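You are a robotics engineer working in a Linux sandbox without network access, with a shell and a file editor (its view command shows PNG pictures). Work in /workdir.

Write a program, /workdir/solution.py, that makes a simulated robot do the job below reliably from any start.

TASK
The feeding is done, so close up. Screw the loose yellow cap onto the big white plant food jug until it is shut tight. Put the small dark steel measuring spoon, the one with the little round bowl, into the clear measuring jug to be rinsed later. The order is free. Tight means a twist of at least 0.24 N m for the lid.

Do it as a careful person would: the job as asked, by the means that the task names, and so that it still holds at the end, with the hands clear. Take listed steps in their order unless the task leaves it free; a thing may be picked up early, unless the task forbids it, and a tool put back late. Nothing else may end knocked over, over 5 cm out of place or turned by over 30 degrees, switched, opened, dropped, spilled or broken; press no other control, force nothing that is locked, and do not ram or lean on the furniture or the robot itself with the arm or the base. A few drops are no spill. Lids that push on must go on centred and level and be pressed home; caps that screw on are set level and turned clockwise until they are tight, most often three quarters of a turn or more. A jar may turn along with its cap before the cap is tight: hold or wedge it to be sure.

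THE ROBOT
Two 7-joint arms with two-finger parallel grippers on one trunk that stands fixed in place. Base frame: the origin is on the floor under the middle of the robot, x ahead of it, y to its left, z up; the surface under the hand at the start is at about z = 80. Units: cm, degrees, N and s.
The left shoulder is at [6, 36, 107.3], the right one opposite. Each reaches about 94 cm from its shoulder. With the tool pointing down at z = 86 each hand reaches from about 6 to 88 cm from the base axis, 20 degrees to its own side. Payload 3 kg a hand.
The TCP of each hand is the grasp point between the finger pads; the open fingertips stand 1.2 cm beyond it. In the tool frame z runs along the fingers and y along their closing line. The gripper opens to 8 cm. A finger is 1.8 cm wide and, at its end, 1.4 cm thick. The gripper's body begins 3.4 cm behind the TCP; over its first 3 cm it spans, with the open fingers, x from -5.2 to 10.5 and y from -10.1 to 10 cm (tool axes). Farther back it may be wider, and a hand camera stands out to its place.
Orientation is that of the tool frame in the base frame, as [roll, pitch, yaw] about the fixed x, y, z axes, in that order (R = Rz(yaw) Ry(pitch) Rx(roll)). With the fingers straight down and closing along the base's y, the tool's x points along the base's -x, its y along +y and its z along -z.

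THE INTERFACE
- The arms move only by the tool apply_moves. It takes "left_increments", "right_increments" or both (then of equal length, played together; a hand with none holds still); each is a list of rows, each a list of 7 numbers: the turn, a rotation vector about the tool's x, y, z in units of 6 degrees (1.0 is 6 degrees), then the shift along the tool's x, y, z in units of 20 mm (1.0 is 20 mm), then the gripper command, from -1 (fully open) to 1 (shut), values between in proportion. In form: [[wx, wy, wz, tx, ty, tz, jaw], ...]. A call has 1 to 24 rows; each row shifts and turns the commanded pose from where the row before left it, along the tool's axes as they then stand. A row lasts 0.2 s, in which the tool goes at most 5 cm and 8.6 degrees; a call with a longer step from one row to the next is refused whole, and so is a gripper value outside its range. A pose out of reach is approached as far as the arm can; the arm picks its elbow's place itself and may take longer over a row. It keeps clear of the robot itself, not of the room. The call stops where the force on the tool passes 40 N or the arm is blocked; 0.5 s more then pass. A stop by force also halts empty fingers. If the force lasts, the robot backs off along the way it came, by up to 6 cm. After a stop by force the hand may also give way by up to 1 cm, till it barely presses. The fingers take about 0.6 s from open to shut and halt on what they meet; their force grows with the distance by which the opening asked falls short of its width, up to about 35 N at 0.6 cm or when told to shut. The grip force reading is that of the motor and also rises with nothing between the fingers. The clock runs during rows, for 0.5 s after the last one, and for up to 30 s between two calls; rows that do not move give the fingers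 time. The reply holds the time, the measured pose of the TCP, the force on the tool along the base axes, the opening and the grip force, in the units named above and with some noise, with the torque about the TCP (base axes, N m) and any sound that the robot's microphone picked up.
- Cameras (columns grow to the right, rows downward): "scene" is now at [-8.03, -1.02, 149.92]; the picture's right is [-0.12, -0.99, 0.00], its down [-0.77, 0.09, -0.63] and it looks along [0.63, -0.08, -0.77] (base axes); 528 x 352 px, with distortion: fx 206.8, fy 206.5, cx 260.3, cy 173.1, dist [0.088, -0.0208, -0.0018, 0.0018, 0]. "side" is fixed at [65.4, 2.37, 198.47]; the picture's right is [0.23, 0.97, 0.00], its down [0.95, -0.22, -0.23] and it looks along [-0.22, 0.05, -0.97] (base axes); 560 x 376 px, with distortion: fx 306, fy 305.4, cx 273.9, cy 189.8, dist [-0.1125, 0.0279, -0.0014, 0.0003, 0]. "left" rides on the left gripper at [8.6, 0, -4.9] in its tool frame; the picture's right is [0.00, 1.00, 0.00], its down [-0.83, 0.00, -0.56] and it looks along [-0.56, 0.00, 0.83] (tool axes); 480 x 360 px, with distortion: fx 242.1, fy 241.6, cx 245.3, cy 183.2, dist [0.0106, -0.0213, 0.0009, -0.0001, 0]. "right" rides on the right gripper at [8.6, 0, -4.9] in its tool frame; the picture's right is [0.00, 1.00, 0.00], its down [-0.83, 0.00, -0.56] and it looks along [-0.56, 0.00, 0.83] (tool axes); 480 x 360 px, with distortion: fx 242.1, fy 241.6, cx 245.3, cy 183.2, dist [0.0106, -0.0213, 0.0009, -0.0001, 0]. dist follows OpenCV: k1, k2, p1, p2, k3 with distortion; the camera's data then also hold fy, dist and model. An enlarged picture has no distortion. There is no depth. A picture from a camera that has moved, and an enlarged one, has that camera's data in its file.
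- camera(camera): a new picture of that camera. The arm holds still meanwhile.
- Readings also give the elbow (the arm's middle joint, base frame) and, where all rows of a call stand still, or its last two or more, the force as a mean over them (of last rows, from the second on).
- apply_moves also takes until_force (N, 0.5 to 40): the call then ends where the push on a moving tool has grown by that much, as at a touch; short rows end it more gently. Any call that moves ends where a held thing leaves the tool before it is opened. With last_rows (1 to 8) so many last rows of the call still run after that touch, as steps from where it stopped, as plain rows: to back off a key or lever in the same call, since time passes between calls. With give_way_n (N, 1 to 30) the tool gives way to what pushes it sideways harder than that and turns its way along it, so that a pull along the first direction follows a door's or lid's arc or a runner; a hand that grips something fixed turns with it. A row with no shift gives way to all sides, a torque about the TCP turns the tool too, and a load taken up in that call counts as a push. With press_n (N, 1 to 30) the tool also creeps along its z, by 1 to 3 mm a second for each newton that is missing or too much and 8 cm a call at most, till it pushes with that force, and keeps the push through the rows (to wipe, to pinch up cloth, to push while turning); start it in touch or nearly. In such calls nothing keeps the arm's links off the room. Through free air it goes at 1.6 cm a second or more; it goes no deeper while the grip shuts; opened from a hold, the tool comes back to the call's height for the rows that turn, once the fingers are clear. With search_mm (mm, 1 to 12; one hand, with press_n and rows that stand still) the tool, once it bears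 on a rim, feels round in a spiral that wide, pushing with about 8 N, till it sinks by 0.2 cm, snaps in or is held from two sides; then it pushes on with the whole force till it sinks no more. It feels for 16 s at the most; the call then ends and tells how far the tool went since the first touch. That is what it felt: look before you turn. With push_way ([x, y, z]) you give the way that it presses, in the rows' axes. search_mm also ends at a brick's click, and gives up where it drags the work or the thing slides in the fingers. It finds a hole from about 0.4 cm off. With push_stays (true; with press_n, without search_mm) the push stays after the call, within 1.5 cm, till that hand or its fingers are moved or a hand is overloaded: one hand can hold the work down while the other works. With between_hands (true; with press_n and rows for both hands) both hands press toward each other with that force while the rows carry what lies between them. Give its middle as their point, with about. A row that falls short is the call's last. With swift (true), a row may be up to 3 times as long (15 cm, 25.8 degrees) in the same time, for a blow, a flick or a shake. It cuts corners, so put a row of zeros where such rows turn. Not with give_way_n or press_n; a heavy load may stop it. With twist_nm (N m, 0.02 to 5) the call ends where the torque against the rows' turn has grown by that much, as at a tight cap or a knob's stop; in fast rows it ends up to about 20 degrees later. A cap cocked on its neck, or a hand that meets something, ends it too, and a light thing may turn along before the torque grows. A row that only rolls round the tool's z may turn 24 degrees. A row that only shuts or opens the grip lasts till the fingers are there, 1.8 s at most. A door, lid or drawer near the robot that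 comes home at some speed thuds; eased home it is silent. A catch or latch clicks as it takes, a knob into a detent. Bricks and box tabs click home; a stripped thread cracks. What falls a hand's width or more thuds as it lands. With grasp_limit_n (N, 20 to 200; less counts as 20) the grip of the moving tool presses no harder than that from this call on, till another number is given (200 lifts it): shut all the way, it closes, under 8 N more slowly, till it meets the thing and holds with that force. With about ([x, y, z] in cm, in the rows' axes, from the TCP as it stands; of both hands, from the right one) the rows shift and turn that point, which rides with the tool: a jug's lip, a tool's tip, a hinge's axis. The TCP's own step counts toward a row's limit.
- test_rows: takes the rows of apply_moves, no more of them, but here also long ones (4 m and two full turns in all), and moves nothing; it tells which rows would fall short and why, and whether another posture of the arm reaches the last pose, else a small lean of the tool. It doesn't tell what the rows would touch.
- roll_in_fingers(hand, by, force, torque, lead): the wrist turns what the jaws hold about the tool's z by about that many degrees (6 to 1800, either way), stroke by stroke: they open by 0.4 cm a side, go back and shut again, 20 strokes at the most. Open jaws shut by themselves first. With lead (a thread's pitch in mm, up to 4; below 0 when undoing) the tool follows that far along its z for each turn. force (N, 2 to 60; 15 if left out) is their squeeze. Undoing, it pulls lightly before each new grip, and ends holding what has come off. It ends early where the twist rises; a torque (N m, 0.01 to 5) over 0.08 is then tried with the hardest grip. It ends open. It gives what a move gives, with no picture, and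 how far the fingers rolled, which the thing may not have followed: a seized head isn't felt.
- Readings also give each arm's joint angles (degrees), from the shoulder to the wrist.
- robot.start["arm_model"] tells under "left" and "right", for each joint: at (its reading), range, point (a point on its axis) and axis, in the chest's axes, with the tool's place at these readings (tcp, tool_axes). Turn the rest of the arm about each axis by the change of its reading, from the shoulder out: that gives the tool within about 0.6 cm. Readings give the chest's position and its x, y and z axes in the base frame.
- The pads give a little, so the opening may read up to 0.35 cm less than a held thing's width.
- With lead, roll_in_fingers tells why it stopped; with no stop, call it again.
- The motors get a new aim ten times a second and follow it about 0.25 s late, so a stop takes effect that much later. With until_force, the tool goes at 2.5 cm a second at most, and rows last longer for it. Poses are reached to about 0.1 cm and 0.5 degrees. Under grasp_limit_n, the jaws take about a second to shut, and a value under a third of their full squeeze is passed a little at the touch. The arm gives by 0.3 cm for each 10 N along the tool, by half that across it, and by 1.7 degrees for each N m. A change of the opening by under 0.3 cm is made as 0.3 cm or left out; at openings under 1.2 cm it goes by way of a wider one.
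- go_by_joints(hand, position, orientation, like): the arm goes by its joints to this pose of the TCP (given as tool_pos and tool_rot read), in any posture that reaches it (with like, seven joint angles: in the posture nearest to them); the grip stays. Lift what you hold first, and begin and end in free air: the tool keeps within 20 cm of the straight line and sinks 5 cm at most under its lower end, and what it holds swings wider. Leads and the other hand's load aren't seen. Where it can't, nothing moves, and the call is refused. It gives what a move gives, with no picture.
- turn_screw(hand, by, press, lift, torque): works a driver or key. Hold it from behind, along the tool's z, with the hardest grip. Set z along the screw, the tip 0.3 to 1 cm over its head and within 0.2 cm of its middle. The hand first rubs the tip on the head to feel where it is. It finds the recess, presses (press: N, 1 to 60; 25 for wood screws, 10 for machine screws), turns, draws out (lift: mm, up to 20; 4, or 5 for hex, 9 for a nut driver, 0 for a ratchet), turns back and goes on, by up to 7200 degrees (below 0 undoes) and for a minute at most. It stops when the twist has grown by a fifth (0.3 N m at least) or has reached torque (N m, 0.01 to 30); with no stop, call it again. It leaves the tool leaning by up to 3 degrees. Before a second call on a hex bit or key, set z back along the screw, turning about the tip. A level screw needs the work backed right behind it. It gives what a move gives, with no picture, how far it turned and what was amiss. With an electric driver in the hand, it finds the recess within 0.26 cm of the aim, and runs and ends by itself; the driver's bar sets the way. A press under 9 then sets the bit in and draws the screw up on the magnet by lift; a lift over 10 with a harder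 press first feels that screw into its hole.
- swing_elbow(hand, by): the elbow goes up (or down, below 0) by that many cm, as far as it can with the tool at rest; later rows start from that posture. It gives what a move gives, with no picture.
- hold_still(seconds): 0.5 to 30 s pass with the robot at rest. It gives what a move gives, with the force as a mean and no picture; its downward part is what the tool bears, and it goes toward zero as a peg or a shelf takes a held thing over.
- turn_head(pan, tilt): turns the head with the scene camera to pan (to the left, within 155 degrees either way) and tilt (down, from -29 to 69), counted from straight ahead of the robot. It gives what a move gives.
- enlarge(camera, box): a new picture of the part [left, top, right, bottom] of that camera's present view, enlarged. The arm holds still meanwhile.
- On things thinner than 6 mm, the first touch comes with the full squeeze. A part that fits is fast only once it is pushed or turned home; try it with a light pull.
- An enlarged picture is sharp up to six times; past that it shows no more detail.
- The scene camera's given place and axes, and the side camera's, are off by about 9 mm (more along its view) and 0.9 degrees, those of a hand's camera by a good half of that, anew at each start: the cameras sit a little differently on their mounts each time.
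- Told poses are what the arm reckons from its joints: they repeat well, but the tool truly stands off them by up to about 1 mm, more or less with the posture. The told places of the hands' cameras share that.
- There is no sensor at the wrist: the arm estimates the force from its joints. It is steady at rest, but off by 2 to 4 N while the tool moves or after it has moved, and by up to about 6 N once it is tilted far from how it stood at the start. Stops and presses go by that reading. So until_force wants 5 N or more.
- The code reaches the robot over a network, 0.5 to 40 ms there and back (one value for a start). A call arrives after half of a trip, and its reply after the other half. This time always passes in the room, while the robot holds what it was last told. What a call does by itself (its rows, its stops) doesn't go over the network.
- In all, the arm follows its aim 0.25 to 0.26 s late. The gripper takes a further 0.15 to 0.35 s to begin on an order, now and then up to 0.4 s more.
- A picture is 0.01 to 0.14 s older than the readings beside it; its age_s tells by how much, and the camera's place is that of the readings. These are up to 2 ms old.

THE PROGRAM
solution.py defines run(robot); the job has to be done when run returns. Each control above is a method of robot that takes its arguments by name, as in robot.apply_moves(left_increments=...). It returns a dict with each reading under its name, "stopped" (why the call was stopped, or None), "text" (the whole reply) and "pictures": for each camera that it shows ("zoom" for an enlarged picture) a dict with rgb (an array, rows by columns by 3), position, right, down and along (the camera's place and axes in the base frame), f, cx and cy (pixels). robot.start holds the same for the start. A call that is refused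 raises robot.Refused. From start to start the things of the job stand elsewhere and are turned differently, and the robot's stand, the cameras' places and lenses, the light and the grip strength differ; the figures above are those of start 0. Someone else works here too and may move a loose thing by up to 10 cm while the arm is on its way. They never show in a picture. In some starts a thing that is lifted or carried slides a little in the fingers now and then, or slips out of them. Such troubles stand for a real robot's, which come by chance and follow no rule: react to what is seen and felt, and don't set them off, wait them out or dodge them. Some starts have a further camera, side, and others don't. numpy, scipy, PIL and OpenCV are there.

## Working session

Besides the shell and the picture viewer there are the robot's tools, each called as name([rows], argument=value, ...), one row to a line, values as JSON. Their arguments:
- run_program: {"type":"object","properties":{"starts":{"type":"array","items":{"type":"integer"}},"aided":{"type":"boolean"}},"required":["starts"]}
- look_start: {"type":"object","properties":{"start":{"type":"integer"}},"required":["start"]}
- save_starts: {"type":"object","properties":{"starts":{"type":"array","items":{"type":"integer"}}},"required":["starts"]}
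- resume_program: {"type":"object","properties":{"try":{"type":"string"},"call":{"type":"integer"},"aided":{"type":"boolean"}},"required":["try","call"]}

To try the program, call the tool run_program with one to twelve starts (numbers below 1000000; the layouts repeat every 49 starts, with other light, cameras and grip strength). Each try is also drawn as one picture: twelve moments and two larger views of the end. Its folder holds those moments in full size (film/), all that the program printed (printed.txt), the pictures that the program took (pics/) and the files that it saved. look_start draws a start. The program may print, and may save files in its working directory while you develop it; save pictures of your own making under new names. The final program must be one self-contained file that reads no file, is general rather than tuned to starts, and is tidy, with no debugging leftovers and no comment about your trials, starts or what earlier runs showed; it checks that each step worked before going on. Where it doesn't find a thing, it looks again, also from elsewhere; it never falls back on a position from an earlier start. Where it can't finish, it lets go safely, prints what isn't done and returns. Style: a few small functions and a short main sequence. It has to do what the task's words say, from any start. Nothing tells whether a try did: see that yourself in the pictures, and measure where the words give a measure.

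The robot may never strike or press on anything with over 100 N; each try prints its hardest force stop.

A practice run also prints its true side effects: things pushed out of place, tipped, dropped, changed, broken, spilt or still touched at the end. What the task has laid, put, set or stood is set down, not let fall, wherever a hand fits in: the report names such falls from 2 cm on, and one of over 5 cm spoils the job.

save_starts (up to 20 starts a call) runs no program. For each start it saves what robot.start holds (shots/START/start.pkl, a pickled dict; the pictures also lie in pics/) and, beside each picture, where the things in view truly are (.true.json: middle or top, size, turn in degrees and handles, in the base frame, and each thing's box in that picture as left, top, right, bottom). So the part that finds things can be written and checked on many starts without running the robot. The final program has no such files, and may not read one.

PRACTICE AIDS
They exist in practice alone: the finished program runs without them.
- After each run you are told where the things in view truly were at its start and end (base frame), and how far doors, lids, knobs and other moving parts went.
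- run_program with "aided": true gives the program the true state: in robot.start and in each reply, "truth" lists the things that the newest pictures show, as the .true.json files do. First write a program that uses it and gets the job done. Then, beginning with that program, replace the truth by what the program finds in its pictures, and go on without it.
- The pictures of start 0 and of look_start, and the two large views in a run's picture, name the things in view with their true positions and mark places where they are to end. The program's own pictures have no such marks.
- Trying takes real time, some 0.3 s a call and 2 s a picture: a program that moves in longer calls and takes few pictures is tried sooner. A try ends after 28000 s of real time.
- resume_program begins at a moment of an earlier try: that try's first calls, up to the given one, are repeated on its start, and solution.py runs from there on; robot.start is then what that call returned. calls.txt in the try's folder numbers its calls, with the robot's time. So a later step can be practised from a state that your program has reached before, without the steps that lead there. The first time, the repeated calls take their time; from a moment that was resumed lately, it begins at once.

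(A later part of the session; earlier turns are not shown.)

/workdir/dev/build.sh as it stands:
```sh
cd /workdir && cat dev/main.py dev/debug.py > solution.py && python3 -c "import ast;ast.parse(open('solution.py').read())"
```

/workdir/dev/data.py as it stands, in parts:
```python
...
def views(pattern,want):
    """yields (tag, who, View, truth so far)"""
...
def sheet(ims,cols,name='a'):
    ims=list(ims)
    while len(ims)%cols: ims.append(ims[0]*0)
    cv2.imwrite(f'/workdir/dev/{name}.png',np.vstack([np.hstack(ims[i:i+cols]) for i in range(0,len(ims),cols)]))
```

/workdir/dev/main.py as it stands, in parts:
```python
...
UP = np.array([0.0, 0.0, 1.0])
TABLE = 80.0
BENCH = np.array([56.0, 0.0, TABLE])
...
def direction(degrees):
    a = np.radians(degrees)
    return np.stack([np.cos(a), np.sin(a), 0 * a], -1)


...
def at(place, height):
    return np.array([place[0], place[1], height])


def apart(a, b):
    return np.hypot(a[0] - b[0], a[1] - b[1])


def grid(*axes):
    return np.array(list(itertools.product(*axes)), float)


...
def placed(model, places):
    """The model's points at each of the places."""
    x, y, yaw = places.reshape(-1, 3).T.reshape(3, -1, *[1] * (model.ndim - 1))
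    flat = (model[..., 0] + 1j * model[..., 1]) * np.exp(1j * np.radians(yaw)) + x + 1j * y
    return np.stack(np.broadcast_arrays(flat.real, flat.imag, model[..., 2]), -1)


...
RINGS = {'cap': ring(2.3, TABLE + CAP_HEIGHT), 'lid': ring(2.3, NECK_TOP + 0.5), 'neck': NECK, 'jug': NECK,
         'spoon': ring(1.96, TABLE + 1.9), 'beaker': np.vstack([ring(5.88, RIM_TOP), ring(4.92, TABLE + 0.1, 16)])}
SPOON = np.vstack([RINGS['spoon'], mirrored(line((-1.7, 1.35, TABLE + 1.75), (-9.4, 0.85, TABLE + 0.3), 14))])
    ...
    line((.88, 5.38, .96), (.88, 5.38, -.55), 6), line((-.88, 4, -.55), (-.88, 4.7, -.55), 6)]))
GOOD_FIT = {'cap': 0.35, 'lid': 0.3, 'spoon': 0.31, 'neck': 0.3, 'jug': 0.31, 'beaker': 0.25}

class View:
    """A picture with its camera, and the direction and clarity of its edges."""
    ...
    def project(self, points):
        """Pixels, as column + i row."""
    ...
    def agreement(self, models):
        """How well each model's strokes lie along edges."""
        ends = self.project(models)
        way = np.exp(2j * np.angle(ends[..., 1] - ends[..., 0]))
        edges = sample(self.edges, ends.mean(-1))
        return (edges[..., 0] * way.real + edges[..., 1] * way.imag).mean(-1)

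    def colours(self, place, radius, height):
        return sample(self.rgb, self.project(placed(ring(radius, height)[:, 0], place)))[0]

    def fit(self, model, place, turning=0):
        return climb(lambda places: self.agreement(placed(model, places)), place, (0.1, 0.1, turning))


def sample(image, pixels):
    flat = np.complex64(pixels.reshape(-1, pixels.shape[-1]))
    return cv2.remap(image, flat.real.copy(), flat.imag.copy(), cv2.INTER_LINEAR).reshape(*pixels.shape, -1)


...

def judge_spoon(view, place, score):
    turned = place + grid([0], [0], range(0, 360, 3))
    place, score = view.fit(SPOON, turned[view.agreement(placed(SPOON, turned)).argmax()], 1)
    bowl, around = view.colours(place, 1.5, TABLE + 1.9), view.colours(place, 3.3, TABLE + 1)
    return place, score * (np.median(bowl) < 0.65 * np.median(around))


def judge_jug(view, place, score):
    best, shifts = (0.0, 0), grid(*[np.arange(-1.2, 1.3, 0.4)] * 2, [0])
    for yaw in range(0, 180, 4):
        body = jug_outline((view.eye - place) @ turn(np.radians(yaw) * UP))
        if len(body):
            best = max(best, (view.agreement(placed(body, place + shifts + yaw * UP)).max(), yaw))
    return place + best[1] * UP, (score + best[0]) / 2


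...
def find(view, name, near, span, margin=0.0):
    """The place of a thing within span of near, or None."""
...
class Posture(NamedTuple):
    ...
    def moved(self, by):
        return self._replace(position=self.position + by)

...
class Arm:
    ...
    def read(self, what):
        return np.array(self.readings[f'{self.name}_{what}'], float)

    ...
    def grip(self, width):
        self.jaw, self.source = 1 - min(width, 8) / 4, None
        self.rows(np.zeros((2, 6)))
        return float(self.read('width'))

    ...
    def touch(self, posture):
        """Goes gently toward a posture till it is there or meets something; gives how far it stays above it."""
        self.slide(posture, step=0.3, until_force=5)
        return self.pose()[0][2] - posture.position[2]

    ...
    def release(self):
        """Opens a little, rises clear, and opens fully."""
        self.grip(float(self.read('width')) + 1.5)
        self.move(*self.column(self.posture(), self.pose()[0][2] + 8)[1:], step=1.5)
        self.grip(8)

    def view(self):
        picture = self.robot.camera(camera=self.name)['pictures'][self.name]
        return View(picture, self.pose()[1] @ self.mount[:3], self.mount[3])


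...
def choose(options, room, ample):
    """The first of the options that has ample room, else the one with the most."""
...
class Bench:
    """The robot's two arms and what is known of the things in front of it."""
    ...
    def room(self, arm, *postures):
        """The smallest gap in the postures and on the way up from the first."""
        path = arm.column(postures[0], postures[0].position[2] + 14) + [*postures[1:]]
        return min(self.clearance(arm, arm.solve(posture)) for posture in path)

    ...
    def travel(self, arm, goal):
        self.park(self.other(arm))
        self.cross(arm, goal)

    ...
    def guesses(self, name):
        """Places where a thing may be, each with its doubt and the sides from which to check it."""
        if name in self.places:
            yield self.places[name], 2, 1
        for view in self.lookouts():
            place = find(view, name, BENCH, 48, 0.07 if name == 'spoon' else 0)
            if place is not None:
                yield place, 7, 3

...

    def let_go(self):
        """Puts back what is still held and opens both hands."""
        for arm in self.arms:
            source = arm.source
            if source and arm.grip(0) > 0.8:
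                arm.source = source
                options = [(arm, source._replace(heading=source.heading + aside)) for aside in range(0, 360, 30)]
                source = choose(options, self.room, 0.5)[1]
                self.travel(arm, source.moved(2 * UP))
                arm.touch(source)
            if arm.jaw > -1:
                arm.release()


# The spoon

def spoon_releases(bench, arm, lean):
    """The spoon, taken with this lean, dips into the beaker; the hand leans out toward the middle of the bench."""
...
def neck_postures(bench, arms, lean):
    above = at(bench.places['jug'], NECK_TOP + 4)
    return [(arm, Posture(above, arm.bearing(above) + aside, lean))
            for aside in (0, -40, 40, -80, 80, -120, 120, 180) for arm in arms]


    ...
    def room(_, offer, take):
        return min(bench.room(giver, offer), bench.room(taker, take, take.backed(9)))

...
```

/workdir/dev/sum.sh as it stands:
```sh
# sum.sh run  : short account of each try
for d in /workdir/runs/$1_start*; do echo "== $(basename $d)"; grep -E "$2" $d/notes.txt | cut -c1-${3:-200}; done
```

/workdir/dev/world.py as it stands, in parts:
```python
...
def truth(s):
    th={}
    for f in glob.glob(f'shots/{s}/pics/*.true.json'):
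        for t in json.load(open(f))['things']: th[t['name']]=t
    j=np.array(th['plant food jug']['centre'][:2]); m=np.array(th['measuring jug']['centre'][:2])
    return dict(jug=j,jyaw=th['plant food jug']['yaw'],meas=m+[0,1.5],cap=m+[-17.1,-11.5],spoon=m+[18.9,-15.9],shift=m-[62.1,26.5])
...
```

View /workdir/dev/a.png

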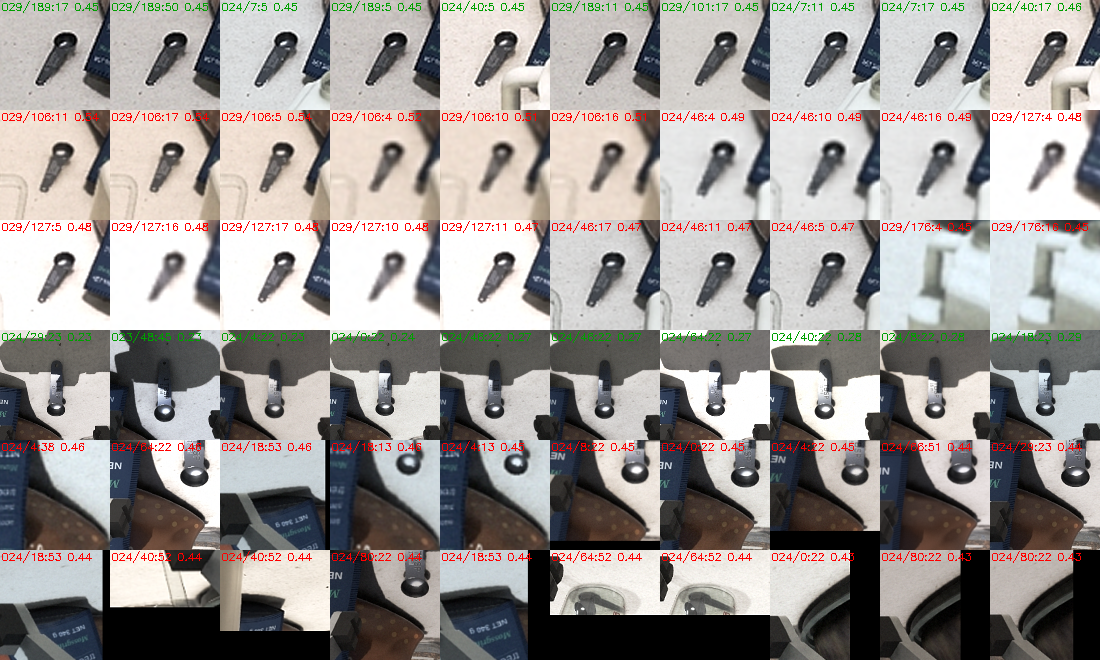

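```bash
cd /workdir/dev && cat > t35.py <<'E'
from data import *
R=pickle.load(open('/tmp/sp.pkl','rb'))
F=[];cache={}
for r in R:
    tag,who,ok,d,p,s,parts,im,pic,eye,axes=r
    if tag not in cache:
        cache={tag:View(pic)}; cache[tag].eye=eye; cache[tag].axes=axes
    v=cache[tag]
    head=who=='head_view'
    yawok=abs((p[2]-335+180)%360-180)<12
    ok=(d<6 and yawok) if head else (ok and d<.8)
    if not ok and d<3.2: continue
    per=v.agreement(placed(SPOON[:,None],p))[0]
    br=lambda rad,h:v.colours(p,rad,TABLE+h).mean(-1)
    L=lambda y:sample(v.rgb,v.project(placed(np.linspace((-3,y*1.25,TABLE+1.5),(-9,y*.85,TABLE+.4),12),p)))[0].mean(-1)
    F.append(dict(tag=tag,head=head,ok=ok,s=s,per=per,bowl=br(1.5,1.9),out=br(2.7,1.9),around=br(3.3,1),mid=L(0),l=L(1.8),r=L(-1.8),im=im,d=d))
pickle.dump(F,open('/tmp/spf.pkl','wb'))
E
python3 t35.py; cat > t36.py <<'E'
from data import *
F=pickle.load(open('/tmp/spf.pkl','rb'))
def test(name,f,show=False):
    out=name; ims=[]
    for head in (True,False):
        best={}
        for x in F:
            if x['ok'] and x['head']==head and f(x)>=best.get(x['tag'],(-9,))[0]: best[x['tag']]=(f(x),x)
        g=sorted(best.values(),key=lambda a:a[0]); b=sorted([(f(x),x) for x in F if not x['ok'] and x['head']==head],key=lambda a:-a[0])
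        out+=f" | {'head' if head else 'hand'} n{len(g)} good {np.array([a[0] for a in g[:5]])} bad {np.array([a[0] for a in b[:30:6]])}"
        for s,x in g[:10]+b[:20]:
            im=x['im'].copy(); cv2.putText(im,f"{x['tag']} {s:.2f}",(1,10),0,.35,(0,160,0) if x['ok'] else (0,0,255),1); ims.append(im)
    print(out)
    if show: sheet(ims,10)
test('now',lambda x:x['s'])
test('ring',lambda x:x['per'][:24].mean())
def parts(x,k):
    p=x['per']; return np.array([a.mean() for a in np.array_split(np.roll(p[:24],-15)[:18],k)]+[p[24:].mean()])
for k in (1,2,3):
    test(f'min{k}',lambda x:parts(x,k).min())
    test(f'mix{k}',lambda x:(parts(x,k).min()+parts(x,k).mean())/2)
test('min3',lambda x:parts(x,3).min(),True)
E
python3 t36.py
```

```text
now | head n134 good [0.45 0.45 0.45 0.45 0.45] bad [0.45 0.41 0.4  0.39 0.39] | hand n53 good [0.33 0.35 0.36 0.36 0.37] bad [0.46 0.45 0.44 0.43 0.42]
ring | head n134 good [0.35 0.36 0.36 0.37 0.37] bad [0.49 0.43 0.41 0.4  0.4 ] | hand n53 good [0.38 0.38 0.39 0.4  0.4 ] bad [0.44 0.42 0.39 0.37 0.36]
min1 | head n134 good [0.43 0.43 0.43 0.43 0.43] bad [0.45 0.41 0.41 0.4  0.39] | hand n53 good [0.16 0.2  0.25 0.31 0.33] bad [0.43 0.39 0.38 0.37 0.36]
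mix1 | head n134 good [0.47 0.47 0.47 0.47 0.47] bad [0.46 0.43 0.42 0.42 0.4 ] | hand n53 good [0.26 0.29 0.33 0.34 0.36] bad [0.44 0.41 0.4  0.39 0.38]
min2 | head n134 good [0.37 0.39 0.39 0.4  0.4 ] bad [0.41 0.38 0.35 0.34 0.34] | hand n53 good [0.16 0.19 0.2  0.25 0.31] bad [0.4  0.37 0.35 0.33 0.33]
mix2 | head n134 good [0.45 0.46 0.46 0.46 0.47] bad [0.43 0.4  0.39 0.39 0.38] | hand n53 good [0.27 0.29 0.32 0.35 0.37] bad [0.42 0.4  0.39 0.37 0.36]
min3 | head n134 good [0.29 0.3  0.3  0.32 0.32] bad [0.42 0.38 0.34 0.33 0.31] | hand n53 good [0.06 0.16 0.2  0.25 0.25] bad [0.4  0.36 0.33 0.31 0.3 ]
mix3 | head n134 good [0.4  0.41 0.41 0.42 0.42] bad [0.44 0.41 0.39 0.37 0.36] | hand n53 good [0.2  0.31 0.33 0.34 0.37] bad [0.42 0.39 0.37 0.36 0.35]
min3 | head n134 good [0.29 0.3  0.3  0.32 0.32] bad [0.42 0.38 0.34 0.33 0.31] | hand n53 good [0.06 0.16 0.2  0.25 0.25] bad [0.4  0.36 0.33 0.31 0.3 ]
```

View /workdir/dev/a.png

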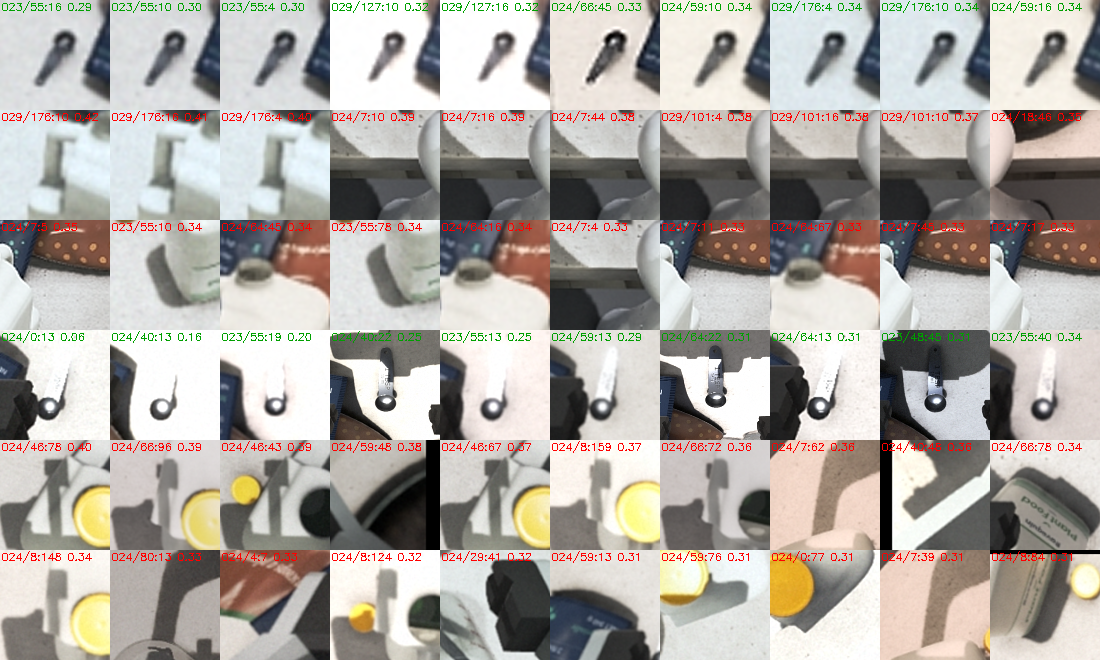

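```bash
cd /workdir/dev && sed -i "/^test('now'/,\$d" t36.py && cat >> t36.py <<'E'
P=np.percentile
for pb,pa in ((50,50),(25,50),(25,25),(25,15),(50,25)):
  for key in ('around','out'):
    g=np.sort([P(x['bowl'],pb)/P(x[key],pa) for x in F if x['ok'] and x['s']>.31])
    t=g[-1]*1.15
    print(pb,pa,key,g[-5:]); test('   ',lambda x:x['s']*(P(x['bowl'],pb)/(P(x[key],pa)+1e-3)<t))
test('x',lambda x:x['s']*(P(x['bowl'],25)/(P(x['around'],25)+1e-3)<.5),True)
E
python3 t36.py
```

```text
50 50 around [0.51 0.51 0.55 0.55 0.55]
    | head n134 good [0.45 0.45 0.45 0.45 0.45] bad [0.45 0.41 0.4  0.39 0.39] | hand n53 good [0.33 0.35 0.36 0.36 0.37] bad [0.46 0.45 0.44 0.43 0.41]
50 50 out [0.52 0.52 0.57 0.57 0.57]
    | head n134 good [0.45 0.45 0.45 0.45 0.45] bad [0.45 0.41 0.4  0.39 0.39] | hand n53 good [0.33 0.35 0.36 0.36 0.37] bad [0.46 0.45 0.44 0.4  0.39]
25 50 around [0.48 0.49 0.5  0.51 0.51]
    | head n134 good [0.45 0.45 0.45 0.45 0.45] bad [0.45 0.41 0.4  0.39 0.39] | hand n53 good [0.33 0.35 0.36 0.36 0.37] bad [0.46 0.45 0.44 0.43 0.42]
25 50 out [0.5  0.5  0.53 0.53 0.53]
    | head n134 good [0.45 0.45 0.45 0.45 0.45] bad [0.45 0.41 0.4  0.39 0.39] | hand n53 good [0.33 0.35 0.36 0.36 0.37] bad [0.46 0.45 0.44 0.42 0.39]
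25 25 around [0.64 0.64 0.65 0.65 0.65]
    | head n134 good [0.45 0.45 0.45 0.45 0.45] bad [0.45 0.41 0.4  0.39 0.37] | hand n53 good [0.33 0.35 0.36 0.36 0.37] bad [0.46 0.45 0.44 0.42 0.39]
25 25 out [0.59 0.6  0.6  0.6  0.8 ]
    | head n134 good [0.45 0.45 0.45 0.45 0.45] bad [0.45 0.41 0.4  0.39 0.39] | hand n53 good [0.33 0.35 0.36 0.36 0.37] bad [0.46 0.45 0.43 0.39 0.39]
25 15 around [0.72 0.72 0.75 0.94 0.98]
    | head n134 good [0.45 0.45 0.45 0.45 0.45] bad [0.45 0.41 0.4  0.39 0.39] | hand n53 good [0.33 0.35 0.36 0.36 0.37] bad [0.46 0.45 0.44 0.42 0.39]
25 15 out [0.86 0.86 0.86 0.9  1.04]
    | head n134 good [0.45 0.45 0.45 0.45 0.45] bad [0.45 0.41 0.4  0.39 0.39] | hand n53 good [0.33 0.35 0.36 0.36 0.37] bad [0.46 0.45 0.44 0.4  0.39]
50 25 around [0.68 0.68 0.68 0.69 0.69]
    | head n134 good [0.45 0.45 0.45 0.45 0.45] bad [0.45 0.41 0.38 0.34 0.33] | hand n53 good [0.33 0.35 0.36 0.36 0.37] bad [0.46 0.45 0.44 0.4  0.39]
50 25 out [0.62 0.65 0.65 0.65 0.85]
    | head n134 good [0.45 0.45 0.45 0.45 0.45] bad [0.45 0.41 0.4  0.39 0.39] | hand n53 good [0.33 0.35 0.36 0.36 0.37] bad [0.46 0.45 0.43 0.39 0.39]
x | head n134 good [0. 0. 0. 0. 0.] bad [0.34 0.25 0.21 0.   0.  ] | hand n53 good [0.33 0.35 0.36 0.36 0.37] bad [0.46 0.45 0.42 0.37 0.35]
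```

View /workdir/dev/a.png

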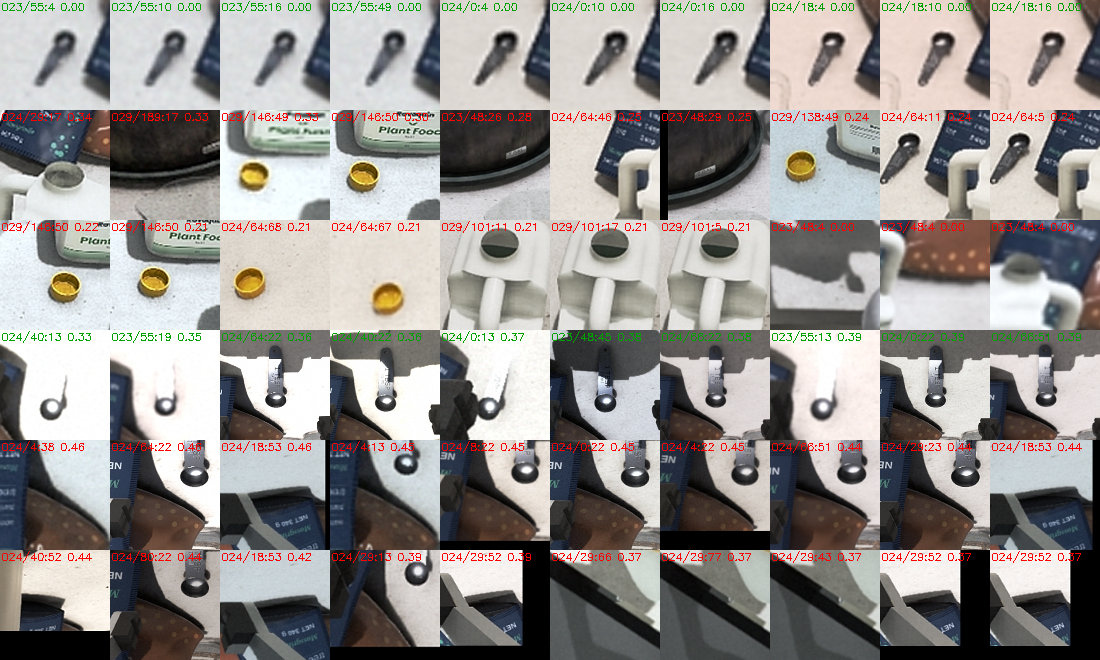

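```bash
cd /workdir/dev && sed -i "/^P=np.percentile/,\$d" t36.py && cat >> t36.py <<'E'
P=np.percentile
ring=lambda x:x['per'][:24].mean()
test('min(ring,s)',lambda x:min(ring(x),x['s']))
test('ring+s',lambda x:(ring(x)+x['s'])/2)
# ring strokes: 0 is away from the handle
def q(x,k): return np.array([a.mean() for a in np.array_split(np.roll(x['per'][:24],9)[:18],k)])
test('front',lambda x:q(x,1)[0])
test('min(front,s)',lambda x:min(q(x,1)[0],x['s']))
test('3+s',lambda x:(q(x,3).min()+x['s'])/2)
test('4+s',lambda x:(q(x,4).min()+x['s'])/2)
test('6+s',lambda x:(q(x,6).min()+x['s'])/2)
test('q25+s',lambda x:(P(np.roll(x['per'][:24],9)[:18],25)+x['s'])/2)
iso=lambda x:np.mean(np.roll(x['around']>1.5*np.median(x['bowl']),9)[:18])
test('iso',iso)
test('iso*s',lambda x:iso(x)*x['s'])
test('iso*(ring+s)',lambda x:iso(x)*(x['s']+ring(x))/2)
test('iso*(3+s)',lambda x:iso(x)*(q(x,3).min()+x['s'])/2,True)
E
python3 t36.py
```

```text
min(ring,s) | head n134 good [0.35 0.36 0.36 0.37 0.37] bad [0.37 0.36 0.35 0.34 0.33] | hand n53 good [0.33 0.35 0.36 0.36 0.37] bad [0.42 0.35 0.34 0.33 0.32]
ring+s | head n134 good [0.42 0.42 0.42 0.42 0.42] bad [0.41 0.4  0.38 0.37 0.36] | hand n53 good [0.37 0.38 0.38 0.39 0.39] bad [0.44 0.37 0.36 0.36 0.35]
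front | head n134 good [0.49 0.5  0.5  0.52 0.52] bad [0.54 0.49 0.48 0.48 0.48] | hand n53 good [0.33 0.42 0.43 0.46 0.46] bad [0.55 0.52 0.48 0.46 0.45]
min(front,s) | head n134 good [0.45 0.45 0.45 0.45 0.45] bad [0.45 0.4  0.39 0.39 0.37] | hand n53 good [0.33 0.33 0.35 0.36 0.36] bad [0.4  0.37 0.35 0.35 0.34]
3+s | head n134 good [0.38 0.39 0.39 0.4  0.4 ] bad [0.43 0.4  0.38 0.37 0.36] | hand n53 good [0.22 0.3  0.33 0.36 0.37] bad [0.41 0.37 0.34 0.33 0.32]
4+s | head n134 good [0.35 0.35 0.35 0.37 0.37] bad [0.39 0.36 0.35 0.34 0.34] | hand n53 good [0.22 0.25 0.29 0.31 0.34] bad [0.39 0.35 0.32 0.31 0.3 ]
6+s | head n134 good [0.25 0.25 0.25 0.26 0.28] bad [0.36 0.35 0.33 0.32 0.31] | hand n53 good [0.17 0.19 0.22 0.26 0.26] bad [0.36 0.3  0.28 0.27 0.27]
q25+s | head n134 good [0.47 0.47 0.47 0.48 0.49] bad [0.41 0.4  0.39 0.38 0.38] | hand n53 good [0.19 0.32 0.33 0.35 0.37] bad [0.44 0.42 0.39 0.36 0.34]
iso | head n134 good [0.83 0.83 0.83 0.83 0.83] bad [1.   0.94 0.89 0.89 0.89] | hand n53 good [0.72 0.72 0.78 0.89 0.94] bad [1. 1. 1. 1. 1.]
iso*s | head n134 good [0.4 0.4 0.4 0.4 0.4] bad [0.36 0.32 0.31 0.31 0.31] | hand n53 good [0.27 0.33 0.33 0.34 0.35] bad [0.44 0.4  0.39 0.36 0.35]
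iso*(ring+s) | head n134 good [0.35 0.35 0.35 0.35 0.36] bad [0.4  0.3  0.29 0.29 0.29] | hand n53 good [0.27 0.34 0.35 0.37 0.37] bad [0.41 0.35 0.34 0.32 0.32]
iso*(3+s) | head n134 good [0.32 0.32 0.33 0.33 0.34] bad [0.33 0.3  0.28 0.28 0.27] | hand n53 good [0.16 0.28 0.3  0.31 0.32] bad [0.41 0.35 0.32 0.31 0.3 ]
```

```bash
cd /workdir/dev && sed -i "/^test(/d" t36.py && cat >> t36.py <<'E'
test('gate',lambda x:(ring(x)+x['s'])/2*(ring(x)>.32),True)
test('gate+iso',lambda x:(ring(x)+x['s'])/2*(ring(x)>.32)*(iso(x)>.65))
E
python3 t36.py
```

```text
gate | head n134 good [0.42 0.42 0.42 0.42 0.42] bad [0.41 0.4  0.38 0.37 0.36] | hand n53 good [0.37 0.38 0.38 0.39 0.39] bad [0.44 0.37 0.36 0.35 0.34]
gate+iso | head n134 good [0.42 0.42 0.42 0.42 0.42] bad [0.41 0.4  0.37 0.36 0.35] | hand n53 good [0.37 0.38 0.38 0.39 0.39] bad [0.44 0.37 0.36 0.35 0.33]
```

View /workdir/dev/a.png

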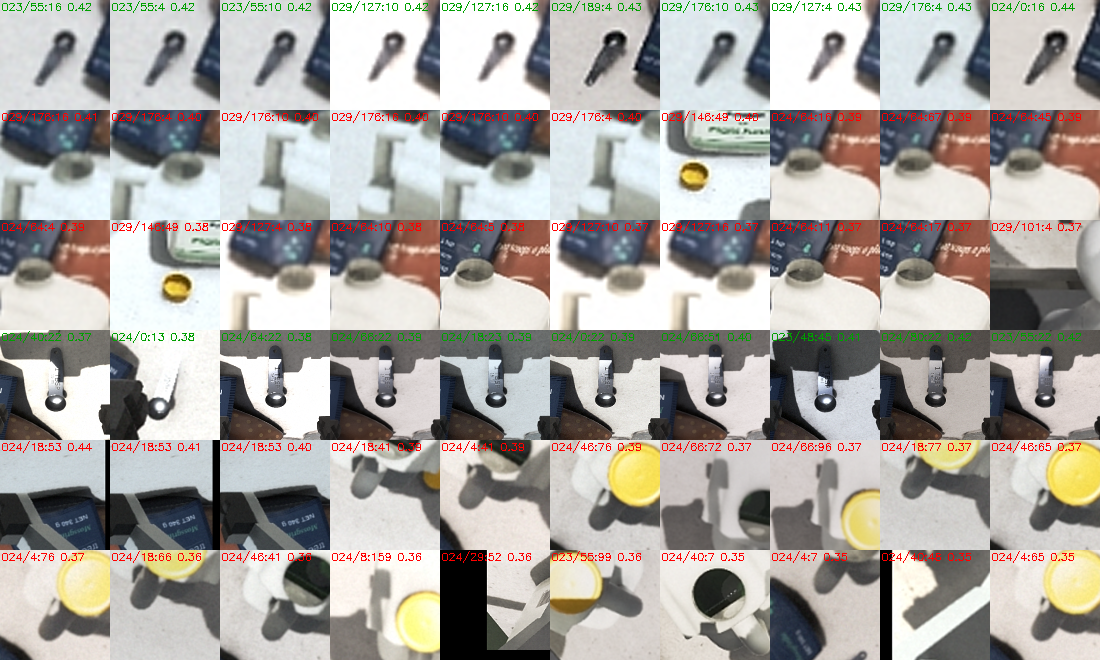

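```bash
cd /workdir/dev && sed -i "s/bowl=br(1.5,1.9),/bowl=br(1.5,1.9),inner=np.r_[br(.4,1.5),br(.9,1.5),br(1.5,1.9)],/" t35.py && python3 t35.py && sed -i "/^test(/d" t36.py && cat >> t36.py <<'E'
base=lambda x:(ring(x)+x['s'])/2*(ring(x)>.32)
for nm,f in (('spread',lambda x:P(x['inner'],10)/(P(x['inner'],95)+1)),('dark',lambda x:P(x['bowl'],10)/np.median(x['around']))):
  for head in (True,False):
    print(nm,head,'good',np.sort([f(x) for x in F if x['ok'] and x['head']==head and base(x)>.36])[::-1][:12:2],'bad',np.percentile([f(x) for x in F if not x['ok'] and x['head']==head and base(x)>.33],[0,10,25,50,75,90]))
E
python3 t36.py
```

```text
spread True good [0.69 0.69 0.66 0.65 0.65 0.65] bad [0.4  0.44 0.48 0.68 0.72 0.78]
spread False good [0.3  0.28 0.27 0.26 0.26 0.24] bad [0.16 0.23 0.57 0.75 0.8  0.87]
dark True good [0.47 0.47 0.45 0.45 0.44 0.44] bad [0.28 0.42 0.45 0.48 0.52 0.56]
dark False good [0.29 0.25 0.24 0.23 0.23 0.22] bad [0.08 0.13 0.23 0.39 0.46 0.5 ]
```

```bash
cd /workdir/dev && python3 - <<'E'
s=open('main.py').read()
old=s[s.index('def judge_spoon'):s.index('def judge_jug')]
new='''def judge_spoon(view, place, score):
    """Its bowl is round and dark; from close by it also gleams, which no shadow does."""
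    turned = place + grid([0], [0], range(0, 360, 3))
    place, score = view.fit(SPOON, turned[view.agreement(placed(SPOON, turned)).argmax()], 1)
    rim = view.agreement(placed(RINGS['spoon'], place))[0]
    bowl = np.array([view.colours(place, *circle).mean(-1) for circle in ((1.5, TABLE + 1.9), (0.9, TABLE + 1.5), (0.4, TABLE + 1.5))])
    dark = np.median(bowl[0]) < 0.65 * np.median(view.colours(place, 3.3, TABLE + 1))
    gleams = np.percentile(bowl, 95) > 2 * np.percentile(bowl, 10) or np.linalg.norm(view.eye - at(place, TABLE)) > 65
    return place, (score + rim) / 2 * (rim > 0.31 and dark and gleams)


'''
s=s.replace(old,new)
s=s.replace("'spoon': 0.31,","'spoon': 0.33,").replace("0.07 if name == 'spoon'","0.04 if name == 'spoon'")
old=s[s.index('    def let_go'):s.index('# The spoon\n')]
new='''    def let_go(self):
        """Puts what is still held back where it stood, or as near to there as the arm can, and opens both hands."""
        shifts = sorted(grid(*[range(-10, 11, 5)] * 2, [0]), key=np.linalg.norm)
        for arm in self.arms:
            source = arm.source
            if source and arm.grip(0) > 0.8:
                arm.source = source
                options = [(arm, source.moved(shift)._replace(heading=source.heading + aside))
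                           for shift in shifts for aside in range(0, 360, 30)]
                source = choose(options, self.room, 1)[1]
                self.travel(arm, source.moved(5 * UP))
                arm.touch(source)
            if arm.jaw > -1:
                arm.release()


'''
s=s.replace(old,new)
open('main.py','w').write(s)
E
cd /workdir; cat > dev/t37.py <<'E'
import sys,time,pickle,types,glob,os; sys.path.insert(0,'dev')
import main; from main import *; import world
np.set_printoptions(precision=1,suppress=True,linewidth=200)
main.note=lambda *a:None
d=pickle.load(open('shots/0/start.pkl','rb')); b=Bench(types.SimpleNamespace(start=d))
out=[]
for s in range(49):
    if not os.path.exists(f'shots/{s}'): continue
    try: t=world.truth(s)
    except KeyError: continue
    b.places={'jug':np.r_[t['jug'],t['jyaw']],'beaker':np.r_[t['meas'],270],'cap':np.r_[t['cap'],0]}
    r=[any(b.room(*o)>1 for o in neck_postures(b,[a],0)) for a in b.arms]
    if not all(r): out.append((s,t['jug'],r))
print(len(out),out)
E
python3 dev/t37.py
```

```text
3 [(2, array([ 51.3, -26.7]), [False, True]), (9, array([ 37.7, -34.3]), [False, True]), (48, array([ 56.8, -23.5]), [False, True])]
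```

```bash
cd /workdir/dev && cat > t38.py <<'E'
from data import *
out=[]; main.note=lambda *a: out.append(a)
for tag,who,v,T in list(views('023_start48',lambda who,h:True))+list(views('024_start8',lambda who,h:True)):
    t=T['measuring spoon']
    if t['centre'][2]>82: continue
    c=np.r_[np.array(t['centre'][:2])+4.1*direction(t['yaw'])[:2],t['yaw']]
    find(v,'spoon',BENCH,48); _,_,p,s=out[-1]
    if s>.25: print(tag,who[:40],p,f'{s:.2f}','d',round(apart(p,c),1))
E
python3 t38.py
```

```text
023/48:4 head_view<lookouts<guesses<locate<put_sp [ 26.33 -37.62 248.5 ] 0.36 d 60.7
023/48:7 view<hand_views<locate<put_spoon_in_beak [ 84.96 -21.09 335.5 ] 0.51 d 0.2
023/48:10 head_view<lookouts<guesses<locate<put_sp [ 71.3  -41.79  89.88] 0.35 d 24.6
023/48:11 head_view<lookouts<guesses<locate<put_sp [ 26.46 -37.81 248.88] 0.31 d 60.6
023/48:13 view<hand_views<locate<put_spoon_in_beak [ 85.04 -21.18 335.  ] 0.51 d 0.3
023/48:16 head_view<lookouts<guesses<locate<pick_u [ 71.3  -41.8   89.88] 0.35 d 24.6
023/48:19 head_view<lookouts<guesses<locate<pick_u [ 71.3  -41.79  89.88] 0.36 d 24.6
023/48:22 head_view<lookouts<guesses<locate<pick_u [ 71.29 -41.81  90.25] 0.35 d 24.7
023/48:25 head_view<lookouts<guesses<locate<pick_u [ 71.3  -41.79  89.88] 0.35 d 24.6
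023/48:28 head_view<lookouts<guesses<locate<pick_u [ 71.3  -41.81  90.12] 0.35 d 24.6
023/48:34 view<hand_views<lookouts<guesses<locate [ 85.32 -21.19  14.38] 0.43 d 0.6
023/48:40 view<hand_views<lookouts<guesses<locate [ 85.13 -21.2  335.88] 0.49 d 0.4
023/48:42 view<hand_views<locate<pick_up_spoon<put [ 85.01 -21.17 335.25] 0.49 d 0.3
023/48:45 view<approach<pick_up_spoon<put_spoon_in [ 85.13 -21.31 335.38] 0.41 d 0.5
024/8:4 head_view<lookouts<guesses<locate<put_sp [ 86.27 -21.32 336.25] 0.46 d 1.6
024/8:5 head_view<lookouts<guesses<locate<put_sp [ 86.2  -21.43 336.  ] 0.52 d 1.5
024/8:7 view<hand_views<locate<put_spoon_in_beak [ 85.   -21.32 335.5 ] 0.51 d 0.3
024/8:10 head_view<lookouts<guesses<locate<put_sp [ 86.22 -21.31 336.25] 0.46 d 1.5
024/8:11 head_view<lookouts<guesses<locate<put_sp [ 86.24 -21.44 336.12] 0.52 d 1.6
024/8:13 view<hand_views<locate<put_spoon_in_beak [ 84.83 -21.2  334.62] 0.50 d 0.1
024/8:16 head_view<lookouts<guesses<locate<pick_u [ 86.27 -21.34 336.25] 0.46 d 1.6
024/8:17 head_view<lookouts<guesses<locate<pick_u [ 86.25 -21.43 336.38] 0.52 d 1.6
024/8:19 view<hand_views<locate<pick_up_spoon<put [ 84.8  -21.31 335.25] 0.49 d 0.2
024/8:22 view<approach<pick_up_spoon<put_spoon_in [ 85.04 -21.45 334.62] 0.44 d 0.5
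```

```bash
cd /workdir && sh dev/build.sh && echo ok
```

```text
ok
```

run_program(starts=[197,198,199,201,205,206,207,208,209,210,211,212], aided=true)

```text
start 197: the program ran to its end; ended at 228 s after 113 calls; force stops 0; side effects: none; picture: runs/030_start197/film.png
truly, at the start (base frame, cm): plant food jug middle [30.1, -25.0, 93.4], turned -112.0 degrees; measuring spoon middle [76.0, 0.6, 80.4], turned -25.0 degrees; measuring jug middle [57.1, 16.5, 87.3], turned -90.0 degrees; sack top middle [95.4, -29.5, 113.2]
truly, at the end (base frame, cm): plant food jug middle [30.0, -25.0, 93.4], turned -114.0 degrees; measuring spoon middle [56.6, 19.5, 84.9], turned -67.0 degrees; measuring jug middle [57.1, 16.6, 87.3], turned -90.0 degrees; grow bag rim middle [37.9, 53.6, 99.3]; lid middle [30.0, -25.0, 106.1], turned -23.0 degrees
put_spoon_in_beaker: the beaker is not where it was

start 198: the program ran to its end; ended at 171 s after 78 calls; force stops 0; side effects: none; picture: runs/030_start198/film.png
truly, at the start (base frame, cm): plant food jug middle [51.3, -26.7, 93.4], turned 113.0 degrees; measuring spoon middle [81.0, 5.6, 80.4], turned -25.0 degrees; measuring jug middle [62.1, 21.5, 87.3], turned -90.0 degrees
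truly, at the end (base frame, cm): plant food jug middle [51.3, -26.7, 93.4], turned 112.0 degrees; measuring spoon middle [61.5, 24.6, 85.1], turned -69.0 degrees; measuring jug middle [62.1, 21.5, 87.3], turned -90.0 degrees; grow bag rim middle [42.9, 58.6, 99.3]; lid middle [51.3, -26.7, 106.1], turned -34.0 degrees

start 199: the program ran to its end; ended at 214 s after 106 calls; force stops 0; side effects: none; picture: runs/030_start199/film.png
truly, at the start (base frame, cm): plant food jug middle [27.0, -0.5, 93.4], turned 169.0 degrees; measuring spoon middle [76.0, 10.6, 80.4], turned -25.0 degrees; measuring jug middle [57.1, 26.5, 87.3], turned -90.0 degrees; pouch top middle [76.9, -5.7, 92.7]
truly, at the end (base frame, cm): plant food jug middle [27.0, -0.4, 93.4], turned 165.0 degrees; measuring spoon middle [57.6, 30.2, 85.0], turned -75.0 degrees; measuring jug middle [57.1, 26.6, 87.3], turned -90.0 degrees; grow bag rim middle [37.9, 63.6, 99.3]
put_spoon_in_beaker: the thing slipped out of the fingers

start 201: the program ran to its end; ended at 166 s after 77 calls; force stops 0; side effects: none; picture: runs/030_start201/film.png
truly, at the start (base frame, cm): plant food jug middle [39.6, -8.2, 93.4], turned -147.0 degrees; measuring spoon middle [76.0, 5.6, 80.4], turned -25.0 degrees; measuring jug middle [57.1, 21.5, 87.3], turned -90.0 degrees; grow bag rim middle [37.9, 58.6, 99.3]
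truly, at the end (base frame, cm): plant food jug middle [39.5, -8.2, 93.4], turned -148.0 degrees; measuring spoon middle [56.7, 24.6, 85.0], turned -64.0 degrees; measuring jug middle [57.1, 21.6, 87.3], turned -90.0 degrees; grow bag rim middle [37.9, 58.6, 99.3]

start 205: the program ran to its end; ended at 165 s after 79 calls; force stops 0; side effects: none; picture: runs/030_start205/film.png
truly, at the start (base frame, cm): plant food jug middle [37.7, -34.3, 93.4], turned 168.0 degrees; measuring spoon middle [76.0, 0.6, 80.4], turned -25.0 degrees; measuring jug middle [57.1, 16.5, 87.3], turned -90.0 degrees
truly, at the end (base frame, cm): plant food jug middle [37.7, -34.3, 93.4], turned 167.0 degrees; measuring spoon middle [56.6, 19.7, 85.0], turned -65.0 degrees; measuring jug middle [57.1, 16.6, 87.3], turned -90.0 degrees; lid middle [37.7, -34.3, 106.1], turned -41.0 degrees; grow bag rim middle [37.9, 53.6, 99.3]

start 206: the program ran to its end; ended at 164 s after 78 calls; force stops 0; side effects: none; picture: runs/030_start206/film.png
truly, at the start (base frame, cm): plant food jug middle [42.1, -8.8, 93.4], turned 151.0 degrees; measuring spoon middle [76.0, 5.6, 80.4], turned -25.0 degrees; measuring jug middle [57.1, 21.5, 87.3], turned -90.0 degrees
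truly, at the end (base frame, cm): plant food jug middle [42.1, -8.8, 93.4], turned 149.0 degrees; measuring spoon middle [56.6, 24.6, 85.0], turned -65.0 degrees; measuring jug middle [57.1, 21.6, 87.3], turned -90.0 degrees; grow bag rim middle [37.9, 58.6, 99.3]

start 207: the program ran to its end; ended at 165 s after 78 calls; force stops 0; side effects: none; picture: runs/030_start207/film.png
truly, at the start (base frame, cm): plant food jug middle [36.4, -15.8, 93.4], turned 156.0 degrees; measuring spoon middle [81.0, 0.6, 80.4], turned -25.0 degrees; measuring jug middle [62.1, 16.5, 87.3], turned -90.0 degrees
truly, at the end (base frame, cm): plant food jug middle [36.3, -15.8, 93.4], turned 155.0 degrees; measuring spoon middle [62.2, 19.9, 84.9], turned -83.0 degrees; measuring jug middle [62.1, 16.5, 87.3], turned -90.0 degrees; grow bag rim middle [42.9, 53.6, 99.3]; lid middle [36.3, -15.8, 106.1], turned -18.0 degrees

start 208: the program ran to its end; ended at 214 s after 99 calls; force stops 0; side effects: none; picture: runs/030_start208/film.png
truly, at the start (base frame, cm): plant food jug middle [34.6, -24.9, 93.4], turned -70.0 degrees; measuring spoon middle [76.0, 5.6, 80.4], turned -25.0 degrees; measuring jug middle [57.1, 21.5, 87.3], turned -90.0 degrees
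truly, at the end (base frame, cm): plant food jug middle [34.6, -24.9, 93.4], turned -72.0 degrees; measuring spoon middle [56.4, 24.6, 85.0], turned -68.0 degrees; measuring jug middle [57.1, 21.6, 87.3], turned -90.0 degrees; grow bag rim middle [37.9, 58.6, 99.3]; lid middle [34.6, -24.9, 106.1], turned -63.0 degrees
close_jug: the thing slipped out of the fingers

start 209: the program ran to its end; ended at 173 s after 80 calls; force stops 0; side effects: none; picture: runs/030_start209/film.png
truly, at the start (base frame, cm): plant food jug middle [38.3, -29.1, 93.4], turned -127.0 degrees; measuring spoon middle [76.0, 0.6, 80.4], turned -25.0 degrees; measuring jug middle [57.1, 16.5, 87.3], turned -90.0 degrees; pouch top middle [76.9, -15.7, 92.7]
truly, at the end (base frame, cm): plant food jug middle [38.3, -29.1, 93.4], turned -130.0 degrees; measuring spoon middle [56.6, 19.8, 85.1], turned -64.0 degrees; measuring jug middle [57.1, 16.6, 87.3], turned -90.0 degrees; lid middle [38.3, -29.1, 106.1], turned -32.0 degrees; grow bag rim middle [37.9, 53.6, 99.3]

start 210: the program ran to its end; ended at 167 s after 77 calls; force stops 0; side effects: none; picture: runs/030_start210/film.png
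truly, at the start (base frame, cm): plant food jug middle [36.2, -9.3, 93.4], turned 111.0 degrees; measuring spoon middle [76.0, 5.6, 80.4], turned -25.0 degrees; measuring jug middle [57.1, 21.5, 87.3], turned -90.0 degrees; sack top middle [95.4, -24.5, 113.2]; pouch top middle [76.9, -10.8, 92.7]; grow bag rim middle [37.9, 58.6, 99.3]
truly, at the end (base frame, cm): plant food jug middle [36.2, -9.3, 93.4], turned 107.0 degrees; measuring spoon middle [56.6, 24.7, 85.0], turned -65.0 degrees; measuring jug middle [57.1, 21.6, 87.3], turned -90.0 degrees; grow bag rim middle [37.9, 58.6, 99.3]

start 211: the program ran to its end; ended at 214 s after 106 calls; force stops 0; side effects: none; picture: runs/030_start211/film.png
truly, at the start (base frame, cm): plant food jug middle [51.9, -6.0, 93.4], turned 64.0 degrees; measuring spoon middle [81.0, 10.6, 80.4], turned -25.0 degrees; measuring jug middle [62.1, 26.5, 87.3], turned -90.0 degrees
truly, at the end (base frame, cm): plant food jug middle [51.9, -6.1, 93.4], turned 63.0 degrees; measuring spoon middle [62.4, 30.0, 84.9], turned -79.0 degrees; measuring jug middle [62.1, 26.6, 87.3], turned -90.0 degrees; grow bag rim middle [42.9, 63.6, 99.3]
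put_spoon_in_beaker: the thing slipped out of the fingers

start 212: the program ran to its end; ended at 165 s after 78 calls; force stops 0; side effects: none; picture: runs/030_start212/film.png
truly, at the start (base frame, cm): plant food jug middle [43.3, -17.2, 93.4], turned 122.0 degrees; measuring spoon middle [76.0, 5.6, 80.4], turned -25.0 degrees; measuring jug middle [57.1, 21.5, 87.3], turned -90.0 degrees; pouch top middle [76.9, -10.8, 92.7]; sack top middle [95.4, -24.5, 113.2]
truly, at the end (base frame, cm): plant food jug middle [43.3, -17.2, 93.4], turned 120.0 degrees; measuring spoon middle [56.5, 24.6, 85.1], turned -66.0 degrees; measuring jug middle [57.1, 21.6, 87.3], turned -90.0 degrees; grow bag rim middle [37.9, 58.6, 99.3]; lid middle [43.3, -17.2, 106.1], turned -24.0 degrees
```

```bash
cd /workdir; sh dev/sum.sh 030 "TROUBLE|dark|inside|seat|search|roll " 140 | tr '\n' ' ' | sed 's/==/\n==/g; s/  */ /g'; echo; grep -n -B6 -A12 -m1 TROUBLE runs/030_start197/notes.txt | cut -c1-200; ls runs/030_start197
```

```text
== 030_start197 TROUBLE put_spoon_in_beaker the beaker is not where it was dark 0.95 dark 0.20 inside 0.01 seat 1.55 search 0.01 [ 0.08 -0.09 0.01] roll 256.00 the twist at the wrist rose to the torque asked for 
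== 030_start198 dark 0.31 inside 0.01 seat 1.67 search 0.11 [-0.09 -0.01 0.11] roll 232.00 the twist at the wrist rose to the torque asked for 
== 030_start199 TROUBLE put_spoon_in_beaker the thing slipped out of the fingers dark 0.97 dark 0.16 inside -0.03 seat 1.53 search 0.01 [-0.27 0.22 0.01] roll 246.00 the twist at the wrist rose to the torque asked for 
== 030_start201 dark 0.31 inside 0.03 seat 0.13 roll 246.00 the twist at the wrist rose to the torque asked for 
== 030_start205 dark 0.31 inside 0.03 seat 1.70 search 0.16 [-0.03 -0.06 0.16] roll 256.00 the twist at the wrist rose to the torque asked for 
== 030_start206 dark 0.34 inside 0.05 seat 1.62 search 0.07 [-0.13 0.02 0.07] roll 232.00 the twist at the wrist rose to the torque asked for 
== 030_start207 dark 0.16 inside 0.01 seat 0.15 roll 256.00 the twist at the wrist rose to the torque asked for 
== 030_start208 dark 0.23 inside 0.02 TROUBLE close_jug the thing slipped out of the fingers inside 0.03 seat 1.79 search 0.20 [-0.12 -0.03 0.2 ] roll 256.00 the twist at the wrist rose to the torque asked for 
== 030_start209 dark 0.28 inside 0.02 seat 1.53 search 0.00 [ 0.08 -0.11 0. ] roll 256.00 the twist at the wrist rose to the torque asked for 
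== 030_start210 dark 0.22 inside -0.00 seat 0.12 roll 255.00 the twist at the wrist rose to the torque asked for 
== 030_start211 TROUBLE put_spoon_in_beaker the thing slipped out of the fingers dark 0.90 dark 0.25 inside 0.01 seat 1.68 search 0.15 [-0. -0.15 0.15] roll 222.00 the twist at the wrist rose to the torque asked for 
== 030_start212 dark 0.20 inside 0.03 seat 1.67 search 0.10 [-0.03 -0.04 0.1 ] roll 256.00 the twist at the wrist rose to the torque asked for 
41-28 apply_moves slide<move t=40.6 right [72.58, 2.09, 106.02] [179.6, 9.7, 154.8] w=1.86 F=[0.2, 0.0, 0.0] T=[-0.18, 0.02, 0.12]  
42-    TRUTH measuring spoon [76.1, 0.5, 104.9] yaw -25.0 tilt 9
43-29 go_by_joints go<cross<travel<approach t=42.3 right [58.34, 14.82, 109.57] [-179.9, -24.0, 117.2] w=1.76 F=[-0.2, 0.5, 0.8] T=[-0.15, -0.13, 0.04]  
44-    TRUTH measuring spoon [59.8, 12.2, 106.2] yaw -63.0 tilt 27
45-30 camera view<approach<put_spoon_in_beaker<attempt<achieve
46-    find beaker [ 57.15  17.96 282.  ] 0.24 ERR [ 0.05 -0.04] yaw -90.0
47:    TROUBLE put_spoon_in_beaker the beaker is not where it was
48-31 apply_moves grip<let_go<attempt t=43.4 right [58.32, 14.86, 109.61] [180.0, -23.9, 117.2] w=1.76 F=[1.1, -0.9, -0.2] T=[0.03, 0.12, 0.04]  
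49-    choose right [72.69  2.04 81.58] 335.00 10.00 0.00 room 1.85
50-32 go_by_joints go<cross<travel<let_go t=45.1 right [72.68, 2.04, 106.0] [-179.8, 10.1, 155.0] w=1.76 F=[-0.2, 0.8, -0.3] T=[-0.23, 0.07, -0.01]  
51-    TRUTH measuring spoon [76.7, 0.2, 104.9] yaw -25.0 tilt 7
52-33 apply_moves slide<move t=48.1 right [72.69, 2.15, 86.6] [179.7, 9.8, 154.8] w=1.65 F=[1.5, -0.5, -1.0] T=[-0.12, 0.25, 0.04]  
53-    TRUTH measuring spoon [77.3, 0.0, 85.4] yaw -25.0 tilt 4
54-34 apply_moves slide<touch t=52.0 right [72.66, 2.02, 81.69] [-179.8, 10.3, 155.0] w=1.65 F=[0.7, -0.4, 2.7] T=[-0.05, 0.01, 0.08]  
55-    TRUTH measuring spoon [77.3, -0.1, 80.6] yaw -25.0 tilt 6
56-35 apply_moves grip<release<let_go t=53.4 right [72.69, 1.94, 81.65] [-179.8, 10.3, 155.0] w=3.15 F=[-0.6, -0.4, -0.1] T=[-0.09, -0.06, 0.08]  
57-    TRUTH measuring spoon [77.3, -0.2, 80.4] yaw -25.0 tilt 10
58-36 apply_moves slide<move t=55.1 right [72.66, 1.91, 89.63] [-179.8, 10.2, 155.0] w=3.15 F=[0.1, -0.7, 0.8] T=[-0.02, 0.01, 0.16]  
59-37 apply_moves grip<release<let_go t=56.7 right [72.67, 1.94, 89.64] [-179.8, 10.2, 155.0] w=7.97 F=[0.3, -1.1, 0.4] T=[-0.02, 0.04, 0.1]  
calls.txt
film
film.png
log.pkl
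notes.txt
pics
printed.txt
solution.py
```

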